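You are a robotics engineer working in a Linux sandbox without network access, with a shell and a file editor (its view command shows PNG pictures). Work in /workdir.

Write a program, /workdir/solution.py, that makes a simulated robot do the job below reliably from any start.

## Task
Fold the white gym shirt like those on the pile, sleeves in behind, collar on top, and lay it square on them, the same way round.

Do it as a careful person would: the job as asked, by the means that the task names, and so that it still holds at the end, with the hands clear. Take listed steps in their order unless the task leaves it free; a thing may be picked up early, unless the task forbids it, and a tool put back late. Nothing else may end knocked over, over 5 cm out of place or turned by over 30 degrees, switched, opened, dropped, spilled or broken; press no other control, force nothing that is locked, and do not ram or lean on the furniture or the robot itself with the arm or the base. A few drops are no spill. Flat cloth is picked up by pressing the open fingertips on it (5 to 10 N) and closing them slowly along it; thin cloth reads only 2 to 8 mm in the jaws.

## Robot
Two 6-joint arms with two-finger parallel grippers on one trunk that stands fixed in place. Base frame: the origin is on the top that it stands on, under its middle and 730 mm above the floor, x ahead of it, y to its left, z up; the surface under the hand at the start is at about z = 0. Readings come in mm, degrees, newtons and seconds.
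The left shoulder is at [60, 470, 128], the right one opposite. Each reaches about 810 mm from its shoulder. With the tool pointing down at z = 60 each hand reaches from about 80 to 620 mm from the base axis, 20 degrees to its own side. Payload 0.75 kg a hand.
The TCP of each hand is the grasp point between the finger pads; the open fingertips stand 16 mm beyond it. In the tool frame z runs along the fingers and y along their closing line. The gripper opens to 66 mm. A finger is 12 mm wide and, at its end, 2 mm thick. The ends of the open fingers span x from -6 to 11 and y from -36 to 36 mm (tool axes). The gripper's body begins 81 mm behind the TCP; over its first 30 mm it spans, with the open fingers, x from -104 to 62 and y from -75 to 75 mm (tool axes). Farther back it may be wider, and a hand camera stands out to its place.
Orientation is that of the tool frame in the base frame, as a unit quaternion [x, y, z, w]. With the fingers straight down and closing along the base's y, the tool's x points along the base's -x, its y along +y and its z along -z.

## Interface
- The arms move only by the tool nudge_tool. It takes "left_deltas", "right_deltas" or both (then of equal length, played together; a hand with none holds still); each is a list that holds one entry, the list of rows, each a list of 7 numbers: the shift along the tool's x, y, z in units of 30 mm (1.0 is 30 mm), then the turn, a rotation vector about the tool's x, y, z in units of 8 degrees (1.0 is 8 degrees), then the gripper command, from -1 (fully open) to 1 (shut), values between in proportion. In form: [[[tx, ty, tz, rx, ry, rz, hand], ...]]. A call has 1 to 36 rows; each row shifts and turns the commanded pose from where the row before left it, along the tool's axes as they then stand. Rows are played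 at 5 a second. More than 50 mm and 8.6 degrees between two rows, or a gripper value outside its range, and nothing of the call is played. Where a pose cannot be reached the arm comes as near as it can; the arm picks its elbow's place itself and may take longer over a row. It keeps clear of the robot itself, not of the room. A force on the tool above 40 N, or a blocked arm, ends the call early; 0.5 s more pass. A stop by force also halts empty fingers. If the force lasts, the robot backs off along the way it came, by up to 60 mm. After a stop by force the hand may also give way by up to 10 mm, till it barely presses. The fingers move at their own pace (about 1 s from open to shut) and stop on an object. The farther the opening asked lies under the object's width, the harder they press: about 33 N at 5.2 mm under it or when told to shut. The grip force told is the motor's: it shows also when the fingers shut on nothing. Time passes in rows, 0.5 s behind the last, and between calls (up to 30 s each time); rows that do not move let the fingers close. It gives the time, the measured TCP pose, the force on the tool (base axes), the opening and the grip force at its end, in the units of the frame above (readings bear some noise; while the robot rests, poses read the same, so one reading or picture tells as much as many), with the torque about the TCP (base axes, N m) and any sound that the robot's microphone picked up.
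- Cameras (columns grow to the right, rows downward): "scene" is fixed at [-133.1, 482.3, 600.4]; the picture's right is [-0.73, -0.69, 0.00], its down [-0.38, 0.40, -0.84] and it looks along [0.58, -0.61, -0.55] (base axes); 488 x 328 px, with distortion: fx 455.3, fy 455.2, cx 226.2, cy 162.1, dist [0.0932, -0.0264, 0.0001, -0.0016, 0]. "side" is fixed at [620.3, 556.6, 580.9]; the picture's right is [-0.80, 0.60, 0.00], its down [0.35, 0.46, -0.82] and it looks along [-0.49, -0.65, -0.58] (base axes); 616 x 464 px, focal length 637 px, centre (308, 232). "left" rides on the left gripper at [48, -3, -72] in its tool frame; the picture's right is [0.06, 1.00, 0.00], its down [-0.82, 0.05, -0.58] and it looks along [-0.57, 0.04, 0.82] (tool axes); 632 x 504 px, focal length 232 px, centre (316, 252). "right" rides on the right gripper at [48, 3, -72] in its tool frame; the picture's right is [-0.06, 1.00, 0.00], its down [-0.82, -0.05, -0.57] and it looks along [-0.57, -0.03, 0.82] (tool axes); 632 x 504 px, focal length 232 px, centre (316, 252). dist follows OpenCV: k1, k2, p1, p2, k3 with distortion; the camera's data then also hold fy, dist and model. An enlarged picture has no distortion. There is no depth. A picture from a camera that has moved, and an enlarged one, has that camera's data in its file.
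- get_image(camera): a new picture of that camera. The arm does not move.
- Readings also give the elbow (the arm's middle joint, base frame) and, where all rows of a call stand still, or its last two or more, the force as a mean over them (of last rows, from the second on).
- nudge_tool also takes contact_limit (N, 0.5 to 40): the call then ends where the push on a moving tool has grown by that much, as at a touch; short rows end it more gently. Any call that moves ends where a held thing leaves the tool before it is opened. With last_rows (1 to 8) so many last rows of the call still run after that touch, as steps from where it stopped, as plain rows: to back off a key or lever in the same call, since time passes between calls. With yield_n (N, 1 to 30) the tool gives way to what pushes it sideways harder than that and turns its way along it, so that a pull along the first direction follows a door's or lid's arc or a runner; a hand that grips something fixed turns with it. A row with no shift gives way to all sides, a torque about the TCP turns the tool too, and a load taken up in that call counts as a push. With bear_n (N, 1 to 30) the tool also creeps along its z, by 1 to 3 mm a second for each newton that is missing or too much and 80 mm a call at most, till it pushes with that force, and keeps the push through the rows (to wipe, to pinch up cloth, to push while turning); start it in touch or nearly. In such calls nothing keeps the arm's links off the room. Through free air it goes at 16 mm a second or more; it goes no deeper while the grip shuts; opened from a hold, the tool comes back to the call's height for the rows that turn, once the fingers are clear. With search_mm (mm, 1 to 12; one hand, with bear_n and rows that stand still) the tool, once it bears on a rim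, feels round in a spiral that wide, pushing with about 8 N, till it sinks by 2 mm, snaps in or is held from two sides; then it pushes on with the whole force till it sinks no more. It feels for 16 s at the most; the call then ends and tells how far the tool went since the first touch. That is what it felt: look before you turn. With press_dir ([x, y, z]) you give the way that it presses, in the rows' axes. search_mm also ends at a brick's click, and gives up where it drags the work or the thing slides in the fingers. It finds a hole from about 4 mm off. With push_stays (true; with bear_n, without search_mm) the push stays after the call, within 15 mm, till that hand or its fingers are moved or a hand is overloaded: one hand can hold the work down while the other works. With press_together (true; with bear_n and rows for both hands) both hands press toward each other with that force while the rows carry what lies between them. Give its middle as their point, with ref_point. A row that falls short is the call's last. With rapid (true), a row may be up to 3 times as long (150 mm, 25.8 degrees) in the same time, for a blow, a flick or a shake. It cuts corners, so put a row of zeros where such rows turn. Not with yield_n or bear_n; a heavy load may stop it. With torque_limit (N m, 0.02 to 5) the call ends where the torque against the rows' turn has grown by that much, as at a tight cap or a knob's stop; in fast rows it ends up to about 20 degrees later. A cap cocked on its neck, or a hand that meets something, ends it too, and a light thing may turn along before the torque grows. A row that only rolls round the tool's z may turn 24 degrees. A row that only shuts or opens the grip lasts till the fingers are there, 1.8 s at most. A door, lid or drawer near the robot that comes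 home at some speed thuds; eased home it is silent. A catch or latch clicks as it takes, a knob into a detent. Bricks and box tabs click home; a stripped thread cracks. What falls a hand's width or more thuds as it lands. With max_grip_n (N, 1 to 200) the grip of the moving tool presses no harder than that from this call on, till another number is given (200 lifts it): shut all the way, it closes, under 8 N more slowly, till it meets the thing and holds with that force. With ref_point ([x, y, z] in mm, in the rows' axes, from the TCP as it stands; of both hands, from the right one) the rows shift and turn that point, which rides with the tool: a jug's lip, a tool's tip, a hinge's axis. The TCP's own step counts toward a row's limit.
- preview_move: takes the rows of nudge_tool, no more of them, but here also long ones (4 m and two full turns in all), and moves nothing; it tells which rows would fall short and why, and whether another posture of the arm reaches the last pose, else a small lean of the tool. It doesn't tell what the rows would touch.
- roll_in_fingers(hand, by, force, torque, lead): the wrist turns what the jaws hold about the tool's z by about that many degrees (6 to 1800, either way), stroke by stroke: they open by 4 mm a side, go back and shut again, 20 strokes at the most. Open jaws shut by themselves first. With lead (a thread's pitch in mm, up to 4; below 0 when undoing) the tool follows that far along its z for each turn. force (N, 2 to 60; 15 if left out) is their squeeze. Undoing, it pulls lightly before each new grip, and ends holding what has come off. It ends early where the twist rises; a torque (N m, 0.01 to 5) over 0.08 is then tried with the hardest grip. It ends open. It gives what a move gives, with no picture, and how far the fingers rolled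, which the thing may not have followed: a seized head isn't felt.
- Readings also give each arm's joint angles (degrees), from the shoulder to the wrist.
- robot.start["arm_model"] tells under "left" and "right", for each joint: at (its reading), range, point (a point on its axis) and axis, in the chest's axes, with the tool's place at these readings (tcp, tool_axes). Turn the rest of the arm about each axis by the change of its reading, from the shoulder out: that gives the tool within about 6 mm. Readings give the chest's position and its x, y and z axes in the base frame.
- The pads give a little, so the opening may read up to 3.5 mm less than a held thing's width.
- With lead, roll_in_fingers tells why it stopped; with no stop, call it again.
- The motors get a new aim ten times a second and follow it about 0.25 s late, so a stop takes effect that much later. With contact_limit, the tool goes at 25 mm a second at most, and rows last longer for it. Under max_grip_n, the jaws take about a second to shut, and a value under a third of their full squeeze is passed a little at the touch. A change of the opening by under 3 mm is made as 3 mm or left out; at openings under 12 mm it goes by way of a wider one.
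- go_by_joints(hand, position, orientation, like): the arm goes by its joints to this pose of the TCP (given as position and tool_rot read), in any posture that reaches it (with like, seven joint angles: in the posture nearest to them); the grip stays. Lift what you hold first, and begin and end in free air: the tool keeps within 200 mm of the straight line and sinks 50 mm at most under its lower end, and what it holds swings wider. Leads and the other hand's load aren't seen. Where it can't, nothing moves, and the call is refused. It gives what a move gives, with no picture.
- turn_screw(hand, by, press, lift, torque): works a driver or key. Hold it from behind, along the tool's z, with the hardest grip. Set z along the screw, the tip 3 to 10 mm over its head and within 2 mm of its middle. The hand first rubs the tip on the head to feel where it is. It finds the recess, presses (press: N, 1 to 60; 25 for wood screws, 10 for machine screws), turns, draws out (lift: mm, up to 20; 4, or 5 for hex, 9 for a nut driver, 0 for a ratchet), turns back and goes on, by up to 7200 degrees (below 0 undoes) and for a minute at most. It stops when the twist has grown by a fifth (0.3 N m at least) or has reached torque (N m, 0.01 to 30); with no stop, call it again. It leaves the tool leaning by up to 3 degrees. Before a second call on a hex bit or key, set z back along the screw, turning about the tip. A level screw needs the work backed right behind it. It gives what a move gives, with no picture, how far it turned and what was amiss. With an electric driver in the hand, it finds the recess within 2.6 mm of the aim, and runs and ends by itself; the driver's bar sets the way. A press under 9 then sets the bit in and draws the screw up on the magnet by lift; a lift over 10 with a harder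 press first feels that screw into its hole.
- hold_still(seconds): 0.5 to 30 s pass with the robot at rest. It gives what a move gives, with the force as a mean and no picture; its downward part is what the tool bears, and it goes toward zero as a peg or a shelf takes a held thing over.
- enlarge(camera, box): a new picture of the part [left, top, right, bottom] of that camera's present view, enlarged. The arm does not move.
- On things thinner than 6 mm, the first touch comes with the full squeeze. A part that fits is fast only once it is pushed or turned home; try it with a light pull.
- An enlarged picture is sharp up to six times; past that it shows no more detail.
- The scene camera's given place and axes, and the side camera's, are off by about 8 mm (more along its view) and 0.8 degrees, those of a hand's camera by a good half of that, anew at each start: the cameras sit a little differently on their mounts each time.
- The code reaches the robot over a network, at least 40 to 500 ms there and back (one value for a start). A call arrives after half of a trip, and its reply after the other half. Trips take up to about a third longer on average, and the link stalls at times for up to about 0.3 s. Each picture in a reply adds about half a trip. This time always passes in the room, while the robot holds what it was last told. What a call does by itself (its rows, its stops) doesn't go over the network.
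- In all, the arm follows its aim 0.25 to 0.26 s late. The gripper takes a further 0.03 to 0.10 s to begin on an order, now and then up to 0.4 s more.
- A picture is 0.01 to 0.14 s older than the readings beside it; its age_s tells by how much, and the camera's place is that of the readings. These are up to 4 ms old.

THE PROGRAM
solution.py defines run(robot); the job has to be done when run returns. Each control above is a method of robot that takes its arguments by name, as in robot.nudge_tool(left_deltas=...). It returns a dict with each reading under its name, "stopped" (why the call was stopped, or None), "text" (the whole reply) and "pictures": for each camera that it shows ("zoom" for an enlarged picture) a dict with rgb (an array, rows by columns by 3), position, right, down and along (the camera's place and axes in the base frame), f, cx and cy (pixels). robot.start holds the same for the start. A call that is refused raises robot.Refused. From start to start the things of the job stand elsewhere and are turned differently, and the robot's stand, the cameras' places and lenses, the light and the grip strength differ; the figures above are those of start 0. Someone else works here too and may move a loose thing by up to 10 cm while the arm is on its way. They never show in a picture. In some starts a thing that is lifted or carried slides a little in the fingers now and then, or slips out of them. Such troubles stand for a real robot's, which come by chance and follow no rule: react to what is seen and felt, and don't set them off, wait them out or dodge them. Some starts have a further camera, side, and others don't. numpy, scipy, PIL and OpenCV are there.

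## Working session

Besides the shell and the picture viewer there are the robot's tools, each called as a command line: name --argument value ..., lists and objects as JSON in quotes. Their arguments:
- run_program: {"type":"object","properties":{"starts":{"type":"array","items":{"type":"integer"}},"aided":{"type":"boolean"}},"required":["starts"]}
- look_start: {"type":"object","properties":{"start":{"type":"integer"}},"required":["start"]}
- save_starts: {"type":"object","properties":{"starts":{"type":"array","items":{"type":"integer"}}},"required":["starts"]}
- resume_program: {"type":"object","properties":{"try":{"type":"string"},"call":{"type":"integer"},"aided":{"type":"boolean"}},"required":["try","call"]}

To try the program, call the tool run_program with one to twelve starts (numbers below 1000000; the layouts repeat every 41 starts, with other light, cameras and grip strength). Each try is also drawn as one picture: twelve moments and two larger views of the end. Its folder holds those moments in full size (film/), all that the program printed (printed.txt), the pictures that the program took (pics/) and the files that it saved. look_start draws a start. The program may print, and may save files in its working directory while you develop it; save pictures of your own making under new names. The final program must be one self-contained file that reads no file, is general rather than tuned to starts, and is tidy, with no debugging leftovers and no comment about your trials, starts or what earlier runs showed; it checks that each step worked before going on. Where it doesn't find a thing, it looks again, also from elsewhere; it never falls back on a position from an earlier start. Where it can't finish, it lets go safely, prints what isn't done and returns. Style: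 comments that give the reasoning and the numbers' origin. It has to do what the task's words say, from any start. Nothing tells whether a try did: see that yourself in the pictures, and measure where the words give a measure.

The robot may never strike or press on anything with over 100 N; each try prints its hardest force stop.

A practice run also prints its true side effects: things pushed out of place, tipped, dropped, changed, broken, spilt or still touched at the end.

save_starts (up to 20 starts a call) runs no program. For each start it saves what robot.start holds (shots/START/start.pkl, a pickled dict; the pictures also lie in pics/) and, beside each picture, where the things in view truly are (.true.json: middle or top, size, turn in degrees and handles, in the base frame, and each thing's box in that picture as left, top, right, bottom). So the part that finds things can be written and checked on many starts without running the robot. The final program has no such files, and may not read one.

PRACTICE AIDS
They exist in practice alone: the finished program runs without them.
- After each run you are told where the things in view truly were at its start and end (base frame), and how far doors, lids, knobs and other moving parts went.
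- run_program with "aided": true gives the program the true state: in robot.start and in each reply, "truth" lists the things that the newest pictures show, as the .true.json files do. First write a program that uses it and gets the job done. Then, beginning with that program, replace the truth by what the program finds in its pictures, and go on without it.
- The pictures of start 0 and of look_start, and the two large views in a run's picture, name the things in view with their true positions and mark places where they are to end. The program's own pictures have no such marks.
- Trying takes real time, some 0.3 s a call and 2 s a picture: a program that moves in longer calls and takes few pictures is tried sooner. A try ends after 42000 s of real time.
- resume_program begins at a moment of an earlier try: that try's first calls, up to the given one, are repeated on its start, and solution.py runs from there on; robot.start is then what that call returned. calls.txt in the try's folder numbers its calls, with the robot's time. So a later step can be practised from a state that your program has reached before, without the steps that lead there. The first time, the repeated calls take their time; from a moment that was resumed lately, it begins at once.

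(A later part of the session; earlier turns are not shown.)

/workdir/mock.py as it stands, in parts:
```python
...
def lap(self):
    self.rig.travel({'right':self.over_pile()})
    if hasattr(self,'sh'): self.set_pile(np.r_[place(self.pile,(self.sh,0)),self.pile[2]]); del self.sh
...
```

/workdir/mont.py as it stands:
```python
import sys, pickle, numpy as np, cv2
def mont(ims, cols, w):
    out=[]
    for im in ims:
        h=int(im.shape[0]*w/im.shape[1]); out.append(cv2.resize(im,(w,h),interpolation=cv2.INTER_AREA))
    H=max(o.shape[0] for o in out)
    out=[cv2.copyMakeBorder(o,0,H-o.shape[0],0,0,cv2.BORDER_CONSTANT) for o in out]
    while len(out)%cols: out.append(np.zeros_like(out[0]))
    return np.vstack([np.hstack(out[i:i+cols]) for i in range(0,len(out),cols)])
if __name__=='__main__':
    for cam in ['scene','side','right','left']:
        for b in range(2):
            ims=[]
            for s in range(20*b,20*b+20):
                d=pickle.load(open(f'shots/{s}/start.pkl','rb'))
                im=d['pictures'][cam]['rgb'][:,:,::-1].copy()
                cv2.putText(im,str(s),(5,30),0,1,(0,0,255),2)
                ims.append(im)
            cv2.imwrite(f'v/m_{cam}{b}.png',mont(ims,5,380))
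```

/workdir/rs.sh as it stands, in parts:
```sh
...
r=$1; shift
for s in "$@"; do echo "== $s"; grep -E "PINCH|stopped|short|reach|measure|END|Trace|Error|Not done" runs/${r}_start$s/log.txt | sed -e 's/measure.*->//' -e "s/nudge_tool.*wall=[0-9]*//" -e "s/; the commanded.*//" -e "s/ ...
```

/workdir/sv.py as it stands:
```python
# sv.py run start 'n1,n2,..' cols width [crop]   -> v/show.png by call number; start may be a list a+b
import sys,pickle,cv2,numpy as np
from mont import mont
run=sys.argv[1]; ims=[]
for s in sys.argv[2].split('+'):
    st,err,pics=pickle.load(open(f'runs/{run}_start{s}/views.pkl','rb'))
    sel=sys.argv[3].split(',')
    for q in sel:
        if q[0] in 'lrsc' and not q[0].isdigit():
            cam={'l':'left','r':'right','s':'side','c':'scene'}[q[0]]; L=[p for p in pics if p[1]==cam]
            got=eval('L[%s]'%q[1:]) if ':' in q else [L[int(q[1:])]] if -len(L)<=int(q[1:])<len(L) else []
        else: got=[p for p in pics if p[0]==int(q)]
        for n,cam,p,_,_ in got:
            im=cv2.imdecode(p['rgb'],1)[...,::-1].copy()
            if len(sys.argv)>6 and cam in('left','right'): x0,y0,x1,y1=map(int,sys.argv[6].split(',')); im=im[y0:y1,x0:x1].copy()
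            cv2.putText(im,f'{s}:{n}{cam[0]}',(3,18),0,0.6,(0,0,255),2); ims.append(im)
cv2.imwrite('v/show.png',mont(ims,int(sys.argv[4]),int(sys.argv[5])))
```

run_program --starts '[344196,482713,713140,40007,626596,335595,70708,211732,153130,500501,631224,332269]' --aided true

```text
start 344196: the program ran to its end; ended at 167 s after 115 calls; force stops 0; side effects: none; picture: runs/039_start344196/film.png
truly, at the start (base frame, mm): white gym shirt middle [416.0, 35.0, 2.0], its own corners (two of the hem, then the upper outer ends) [[214.0, -167.0, 2.0], [161.0, 162.0, 2.0], [488.0, 302.0, 3.0], [570.0, -195.0, 3.0]], the middle of its top edge [616.0, 68.0, 2.0], 100% lying open; peg basket middle [312.0, 470.0, 35.0], turned -90.0 degrees; folded gym shirt middle [399.0, -407.0, 31.0], turned -75.0 degrees; folded gym shirt middle [413.0, -406.0, 10.0], turned -78.0 degrees
truly, at the end (base frame, mm): white gym shirt middle [371.0, -420.0, 53.0], its own corners (two of the hem, then the upper outer ends) [[446.0, -350.0, 51.0], [458.0, -437.0, 50.0], [421.0, -370.0, 49.0], [416.0, -459.0, 57.0]], the middle of its top edge [481.0, -406.0, 43.0], 28% lying open; peg basket middle [312.0, 470.0, 35.0], turned -90.0 degrees; folded gym shirt middle [377.0, -415.0, 31.0], turned -74.0 degrees; folded gym shirt middle [390.0, -414.0, 10.0], turned -77.0 degrees

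start 482713: the program ran to its end; ended at 167 s after 106 calls; force stops 0; side effects: none; picture: runs/039_start482713/film.png
truly, at the start (base frame, mm): white gym shirt middle [344.0, 62.0, 2.0], its own corners (two of the hem, then the upper outer ends) [[106.0, -95.0, 2.0], [120.0, 238.0, 2.0], [470.0, 309.0, 3.0], [448.0, -195.0, 3.0]], the middle of its top edge [547.0, 53.0, 2.0], 100% lying open; folded gym shirt middle [274.0, -377.0, 31.0], turned -79.0 degrees; folded gym shirt middle [288.0, -376.0, 10.0], turned -82.0 degrees; peg basket middle [362.0, 520.0, 35.0], turned -90.0 degrees
truly, at the end (base frame, mm): white gym shirt middle [262.0, -379.0, 55.0], its own corners (two of the hem, then the upper outer ends) [[347.0, -314.0, 57.0], [339.0, -406.0, 54.0], [264.0, -391.0, 46.0], [300.0, -414.0, 56.0]], the middle of its top edge [369.0, -357.0, 48.0], 27% lying open; folded gym shirt middle [274.0, -377.0, 31.0], turned -79.0 degrees; folded gym shirt middle [288.0, -376.0, 10.0], turned -82.0 degrees
BITE=30.;

start 713140: the program ran to its end; ended at 182 s after 106 calls; force stops 0; side effects: none; picture: runs/039_start713140/film.png
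truly, at the start (base frame, mm): white gym shirt middle [311.0, 72.0, 2.0], its own corners (two of the hem, then the upper outer ends) [[72.0, -83.0, 2.0], [88.0, 249.0, 2.0], [438.0, 318.0, 3.0], [413.0, -186.0, 3.0]], the middle of its top edge [514.0, 62.0, 2.0], 100% lying open; folded gym shirt middle [315.0, -386.0, 31.0], turned -80.0 degrees; folded gym shirt middle [328.0, -385.0, 10.0], turned -83.0 degrees; peg basket middle [312.0, 470.0, 35.0], turned -90.0 degrees
truly, at the end (base frame, mm): white gym shirt middle [312.0, -386.0, 53.0], its own corners (two of the hem, then the upper outer ends) [[388.0, -336.0, 50.0], [394.0, -414.0, 50.0], [334.0, -343.0, 50.0], [368.0, -421.0, 56.0]], the middle of its top edge [432.0, -370.0, 42.0], 29% lying open; folded gym shirt middle [314.0, -386.0, 31.0], turned -80.0 degrees; folded gym shirt middle [328.0, -385.0, 10.0], turned -83.0 degrees; peg basket middle [312.0, 470.0, 35.0], turned -90.0 degrees
BITE=30.;PULL_MID=35.; PULL_Z=(68.,74.,106.);

start 40007: the program ran to its end; ended at 176 s after 107 calls; force stops 0; side effects: gym pile is still touched; picture: runs/039_start40007/film.png
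truly, at the start (base frame, mm): white gym shirt middle [380.0, 185.0, 2.0], its own corners (two of the hem, then the upper outer ends) [[195.0, -33.0, 2.0], [115.0, 290.0, 2.0], [431.0, 457.0, 3.0], [552.0, -33.0, 3.0]], the middle of its top edge [577.0, 233.0, 2.0], 100% lying open; folded gym shirt middle [168.0, -194.0, 31.0], turned -120.0 degrees; folded gym shirt middle [171.0, -202.0, 10.0], turned -122.0 degrees; peg basket middle [312.0, 570.0, 35.0], turned -90.0 degrees
truly, at the end (base frame, mm): white gym shirt middle [155.0, -170.0, 49.0], its own corners (two of the hem, then the upper outer ends) [[246.0, -180.0, 28.0], [210.0, -246.0, 26.0], [198.0, -152.0, 53.0], [174.0, -225.0, 57.0]], the middle of its top edge [243.0, -198.0, 12.0], 26% lying open; peg basket middle [312.0, 570.0, 35.0], turned -90.0 degrees; folded gym shirt middle [97.0, -158.0, 31.0], turned -111.0 degrees; folded gym shirt middle [113.0, -170.0, 10.0], turned -113.0 degrees

start 626596: the program ran to its end; ended at 165 s after 106 calls; force stops 0; side effects: none; picture: runs/039_start626596/film.png
truly, at the start (base frame, mm): white gym shirt middle [378.0, 128.0, 2.0], its own corners (two of the hem, then the upper outer ends) [[140.0, -30.0, 2.0], [153.0, 303.0, 2.0], [503.0, 376.0, 3.0], [483.0, -129.0, 3.0]], the middle of its top edge [581.0, 120.0, 2.0], 100% lying open; folded gym shirt middle [211.0, -167.0, 31.0], turned -68.0 degrees; folded gym shirt middle [224.0, -169.0, 10.0], turned -71.0 degrees; peg basket middle [362.0, 570.0, 35.0], turned -90.0 degrees
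truly, at the end (base frame, mm): white gym shirt middle [213.0, -168.0, 53.0], its own corners (two of the hem, then the upper outer ends) [[292.0, -87.0, 56.0], [318.0, -229.0, 49.0], [250.0, -121.0, 47.0], [262.0, -192.0, 52.0]], the middle of its top edge [303.0, -121.0, 49.0], 28% lying open; folded gym shirt middle [211.0, -167.0, 31.0], turned -68.0 degrees; folded gym shirt middle [224.0, -169.0, 10.0], turned -71.0 degrees; peg basket middle [362.0, 570.0, 35.0], turned -90.0 degrees
BITE=30.;

start 335595: the program ran to its end; ended at 179 s after 106 calls; force stops 0; side effects: none; picture: runs/039_start335595/film.png
truly, at the start (base frame, mm): white gym shirt middle [414.0, 177.0, 2.0], its own corners (two of the hem, then the upper outer ends) [[208.0, -20.0, 2.0], [162.0, 309.0, 2.0], [493.0, 443.0, 3.0], [563.0, -57.0, 3.0]], the middle of its top edge [615.0, 205.0, 2.0], 100% lying open; folded gym shirt middle [238.0, -241.0, 31.0], turned -109.0 degrees; folded gym shirt middle [244.0, -250.0, 10.0], turned -112.0 degrees; peg basket middle [362.0, 570.0, 35.0], turned -90.0 degrees
truly, at the end (base frame, mm): white gym shirt middle [225.0, -231.0, 53.0], its own corners (two of the hem, then the upper outer ends) [[324.0, -215.0, 50.0], [302.0, -291.0, 51.0], [266.0, -190.0, 53.0], [252.0, -286.0, 57.0]], the middle of its top edge [329.0, -264.0, 43.0], 27% lying open; folded gym shirt middle [230.0, -238.0, 31.0], turned -109.0 degrees; folded gym shirt middle [244.0, -249.0, 10.0], turned -112.0 degrees; peg basket middle [362.0, 570.0, 35.0], turned -90.0 degrees
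BITE=30.;PULL_MID=35.; PULL_Z=(68.,74.,106.);

start 70708: the program ran to its end; ended at 155 s after 106 calls; force stops 0; side effects: none; picture: runs/039_start70708/film.png
truly, at the start (base frame, mm): white gym shirt middle [343.0, 118.0, 2.0], its own corners (two of the hem, then the upper outer ends) [[82.0, 2.0, 2.0], [150.0, 328.0, 2.0], [507.0, 342.0, 3.0], [404.0, -153.0, 3.0]], the middle of its top edge [542.0, 77.0, 2.0], 100% lying open; peg basket middle [362.0, 520.0, 35.0], turned -90.0 degrees; folded gym shirt middle [435.0, -301.0, 31.0], turned -102.0 degrees; folded gym shirt middle [443.0, -314.0, 10.0], turned -104.0 degrees
truly, at the end (base frame, mm): white gym shirt middle [416.0, -299.0, 54.0], its own corners (two of the hem, then the upper outer ends) [[502.0, -278.0, 51.0], [482.0, -353.0, 50.0], [457.0, -276.0, 52.0], [451.0, -353.0, 57.0]], the middle of its top edge [523.0, -334.0, 43.0], 28% lying open; folded gym shirt middle [426.0, -298.0, 31.0], turned -102.0 degrees; folded gym shirt middle [442.0, -314.0, 10.0], turned -104.0 degrees; peg basket middle [362.0, 520.0, 35.0], turned -90.0 degrees
PULL_MID=35.; PULL_Z=(68.,74.,106.);

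start 211732: the program ran to its end; ended at 164 s after 109 calls; force stops 0; side effects: gym shirt is still touched; picture: runs/039_start211732/film.png
truly, at the start (base frame, mm): white gym shirt middle [376.0, 100.0, 2.0], its own corners (two of the hem, then the upper outer ends) [[171.0, -99.0, 2.0], [123.0, 231.0, 2.0], [453.0, 366.0, 3.0], [527.0, -133.0, 3.0]], the middle of its top edge [577.0, 130.0, 2.0], 100% lying open; peg basket middle [362.0, 520.0, 35.0], turned -90.0 degrees; folded gym shirt middle [275.0, -315.0, 31.0], turned -73.0 degrees; folded gym shirt middle [288.0, -315.0, 10.0], turned -76.0 degrees
truly, at the end (base frame, mm): white gym shirt middle [232.0, -323.0, 53.0], its own corners (two of the hem, then the upper outer ends) [[301.0, -254.0, 51.0], [320.0, -339.0, 50.0], [249.0, -264.0, 53.0], [262.0, -342.0, 51.0]], the middle of its top edge [336.0, -281.0, 43.0], 28% lying open; folded gym shirt middle [240.0, -324.0, 31.0], turned -68.0 degrees; folded gym shirt middle [272.0, -321.0, 10.0], turned -71.0 degrees; peg basket middle [362.0, 520.0, 35.0], turned -90.0 degrees
PULL_MID=35.; PULL_Z=(68.,74.,106.);

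start 153130: the program ran to its end; ended at 198 s after 115 calls; force stops 0; side effects: none; picture: runs/039_start153130/film.png
truly, at the start (base frame, mm): white gym shirt middle [342.0, 80.0, 2.0], its own corners (two of the hem, then the upper outer ends) [[121.0, -101.0, 2.0], [101.0, 231.0, 2.0], [441.0, 338.0, 3.0], [470.0, -165.0, 2.0]], the middle of its top edge [545.0, 92.0, 2.0], 100% lying open; folded gym shirt middle [210.0, -239.0, 31.0], turned -62.0 degrees; folded gym shirt middle [222.0, -244.0, 10.0], turned -64.0 degrees; peg basket middle [362.0, 520.0, 35.0], turned -90.0 degrees
truly, at the end (base frame, mm): white gym shirt middle [212.0, -238.0, 54.0], its own corners (two of the hem, then the upper outer ends) [[267.0, -156.0, 51.0], [308.0, -240.0, 50.0], [238.0, -190.0, 46.0], [267.0, -267.0, 56.0]], the middle of its top edge [309.0, -180.0, 39.0], 28% lying open; folded gym shirt middle [207.0, -240.0, 31.0], turned -61.0 degrees; folded gym shirt middle [222.0, -244.0, 10.0], turned -64.0 degrees; peg basket middle [362.0, 520.0, 35.0], turned -90.0 degrees
TEST['drop']=6

start 500501: the program ran to its end; ended at 148 s after 96 calls; force stops 0; side effects: none; picture: runs/039_start500501/film.png
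truly, at the start (base frame, mm): white gym shirt middle [347.0, 102.0, 2.0], its own corners (two of the hem, then the upper outer ends) [[95.0, -31.0, 2.0], [140.0, 299.0, 2.0], [495.0, 337.0, 3.0], [426.0, -163.0, 3.0]], the middle of its top edge [548.0, 75.0, 2.0], 100% lying open; folded gym shirt middle [246.0, -242.0, 31.0], turned -67.0 degrees; folded gym shirt middle [259.0, -245.0, 10.0], turned -70.0 degrees; peg basket middle [362.0, 520.0, 35.0], turned -90.0 degrees
truly, at the end (base frame, mm): white gym shirt middle [334.0, 126.0, 3.0], its own corners (two of the hem, then the upper outer ends) [[486.0, -102.0, 2.0], [174.0, -99.0, 2.0], [89.0, 248.0, 2.0], [570.0, 214.0, 1.0]], the middle of its top edge [343.0, 328.0, 2.0], 98% lying open; folded gym shirt middle [246.0, -242.0, 31.0], turned -67.0 degrees; folded gym shirt middle [259.0, -245.0, 10.0], turned -70.0 degrees; peg basket middle [362.0, 520.0, 35.0], turned -90.0 degrees
BITE=30.;TEST['lose']=(1,'left')

start 631224: the program ran to its end; ended at 181 s after 117 calls; force stops 0; side effects: none; picture: runs/039_start631224/film.png
truly, at the start (base frame, mm): white gym shirt middle [339.0, 84.0, 2.0], its own corners (two of the hem, then the upper outer ends) [[87.0, -49.0, 2.0], [132.0, 281.0, 2.0], [487.0, 319.0, 3.0], [419.0, -181.0, 3.0]], the middle of its top edge [540.0, 57.0, 2.0], 100% lying open; peg basket middle [362.0, 520.0, 35.0], turned -90.0 degrees; folded gym shirt middle [401.0, -396.0, 31.0], turned -62.0 degrees; folded gym shirt middle [413.0, -401.0, 10.0], turned -65.0 degrees
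truly, at the end (base frame, mm): white gym shirt middle [390.0, -386.0, 52.0], its own corners (two of the hem, then the upper outer ends) [[421.0, -238.0, 2.0], [479.0, -371.0, 53.0], [396.0, -409.0, 50.0], [397.0, -402.0, 61.0]], the middle of its top edge [498.0, -358.0, 36.0], 30% lying open; folded gym shirt middle [381.0, -409.0, 31.0], turned -58.0 degrees; peg basket middle [362.0, 520.0, 35.0], turned -90.0 degrees; folded gym shirt middle [412.0, -402.0, 10.0], turned -64.0 degrees
BITE=30.;PULL_MID=35.; PULL_Z=(68.,74.,106.);TEST['only']=(1,'right')

start 332269: the program ran to its end; ended at 156 s after 106 calls; force stops 0; side effects: none; picture: runs/039_start332269/film.png
truly, at the start (base frame, mm): white gym shirt middle [437.0, 92.0, 2.0], its own corners (two of the hem, then the upper outer ends) [[200.0, -67.0, 2.0], [212.0, 266.0, 2.0], [561.0, 340.0, 3.0], [543.0, -164.0, 3.0]], the middle of its top edge [640.0, 85.0, 2.0], 100% lying open; folded gym shirt middle [331.0, -371.0, 31.0], turned -96.0 degrees; folded gym shirt middle [340.0, -385.0, 10.0], turned -98.0 degrees; peg basket middle [362.0, 470.0, 35.0], turned -90.0 degrees
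truly, at the end (base frame, mm): white gym shirt middle [309.0, -369.0, 53.0], its own corners (two of the hem, then the upper outer ends) [[398.0, -330.0, 51.0], [386.0, -418.0, 51.0], [359.0, -318.0, 51.0], [339.0, -410.0, 58.0]], the middle of its top edge [421.0, -382.0, 43.0], 28% lying open; folded gym shirt middle [311.0, -369.0, 31.0], turned -94.0 degrees; folded gym shirt middle [339.0, -385.0, 10.0], turned -98.0 degrees; peg basket middle [362.0, 470.0, 35.0], turned -90.0 degrees
PULL_MID=35.; PULL_Z=(68.,74.,106.);
```

```bash
cd /workdir; ls runs | tail -15; S=344196+40007+153130+482713+626596+500501+713140+335595+631224+70708+211732+332269; python3 rv.py 039 $S 'r-1@58p' 4; for s in ${S//+/ }; do d=runs/039_start$s; echo "== $s $(cat $d/printed.txt)"; grep -E "PINCH|AGAIN|stopped|reach|^short|^nearest|shove|^tuck|Not done|lies folded|Error|END" $d/log.txt | sed -E "s/'left': //; s/'right': //; s/nudge_tool.*wall=[0-9]*//; s/; the commanded.*//; s/([0-9]\.[0-9])[0-9]+/\1/g; s/  */ /g" | cut -c1-150 | tr '\n' '|'; echo; done
```

```text
035_start618
036_start709
037_start618
039_start153130
039_start211732
039_start332269
039_start335595
039_start344196
039_start40007
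039_start482713
039_start500501
039_start626596
039_start631224
039_start70708
039_start713140
== 344196 
PINCH {2.5, 4.2}|PINCH {2.9, 4.5}|PINCH {3.8, 3.5}|shove 119.5 100.3 20 -1|PINCH {3.5}|nearest -100.5 0 0|short 1.0|Not done: leaving it square on the pile, and what follows it: it reaches 25 mm past an edge of the pile|END t=167 wall=2860|
== 40007 
PINCH {3.1, 3.6}|PINCH {2.9, 3.6}|PINCH {3.6, 4.4}|PINCH {3.4}|nearest -103.1 -12 24|short 10.1|no shove|Not done: leaving it square on the pile, and what follows it: it reaches 28 mm past an edge of the pile|END t=176 wall=3072|
== 153130 TEST['drop']=6
PINCH {3.2, 3.0}|PINCH {3.5, 3.8}|PINCH {3.0, 3.8}|PINCH {4.3}|short 128.1|PINCH {3.8}|nearest -105.0 0 0|short 11.3|The shirt lies folded on the pile.|END t=196 wall=3135|
== 482713 BITE=30.;
PINCH {2.3, 3.4}|PINCH {3.1, 3.6}|PINCH {3.1, 4.2}|PINCH {6.3}|nearest -92.9 0 0|short -1.7|The shirt lies folded on the pile.|END t=167 wall=2950|
== 626596 BITE=30.;
PINCH {2.3, 2.7}|PINCH {3.1, 3.1}|PINCH {2.7, 3.1}|PINCH {4.3}|nearest -92.4 0 0|short 3.9|The shirt lies folded on the pile.|END t=165 wall=2871|
== 500501 BITE=30.;TEST['lose']=(1,'left')
PINCH {2.4, 3.1}|AGAIN the cloth slips from the fingers|AGAIN the shirt does not stay where it is seen|PINCH {0.0, 3.1}|PINCH {0.0}|PINCH {0.0}|AGAIN the cloth cannot be pinched|AGAIN the shirt does not stay where it is seen|PINCH {0.0, 0.0}|PINCH {0.0, 1.4}|PINCH {0.0, 0.0}|AGAIN the cloth cannot be pinched|Not done: folding the first side, and what follows it: the cloth cannot be pinched|END t=148 wall=2107|
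== 713140 BITE=30.;PULL_MID=35.; PULL_Z=(68.,74.,106.);
PINCH {2.5, 4.2}|PINCH {3.0, 4.7}|PINCH {3.5, 3.0}|PINCH {5.1}|nearest -98.7 0 0|short 9.7|The shirt lies folded on the pile.|END t=181 wall=2936|
== 335595 BITE=30.;PULL_MID=35.; PULL_Z=(68.,74.,106.);
PINCH {3.0, 4.1}|PINCH {2.7, 3.5}|PINCH {3.8, 3.0}|PINCH {4.1}|nearest -97.2 0 0|short 3.1|The shirt lies folded on the pile.|END t=178 wall=3034|
== 631224 BITE=30.;PULL_MID=35.; PULL_Z=(68.,74.,106.);TEST['only']=(1,'right')
PINCH {4.2}|tuck left [ 293.6 -211.4]|PINCH {2.5}|AGAIN a part of the side stays outside its crease|PINCH {3.5, 3.5}|PINCH {4.0, 4.2}|PINCH {2.5}|nearest -96.5 0 0|short 18.9|Not done: leaving it square on the pile, and what follows it: it reaches 25 mm past an edge of the pile|END t=181 wall=2975|
== 70708 PULL_MID=35.; PULL_Z=(68.,74.,106.);
PINCH {2.5, 2.8}|PINCH {2.8, 4.7}|PINCH {3.4, 4.7}|PINCH {3.4}|nearest -105.3 0 0|short 0.9|The shirt lies folded on the pile.|END t=155 wall=2815|
== 211732 PULL_MID=35.; PULL_Z=(68.,74.,106.);
PINCH {2.9, 3.6}|PINCH {2.9, 4.0}|PINCH {3.0, 4.4}|PINCH {3.2}|nearest -104.6 0 0|short 8.1|no shove|The shirt lies folded on the pile.|END t=164 wall=3008|
== 332269 PULL_MID=35.; PULL_Z=(68.,74.,106.);
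PINCH {2.9, 4.6}|PINCH {4.1, 3.8}|PINCH {2.9, 3.2}|PINCH {4.1}|nearest -102.9 0 0|short 5.6|The shirt lies folded on the pile.|END t=156 wall=2847|
```

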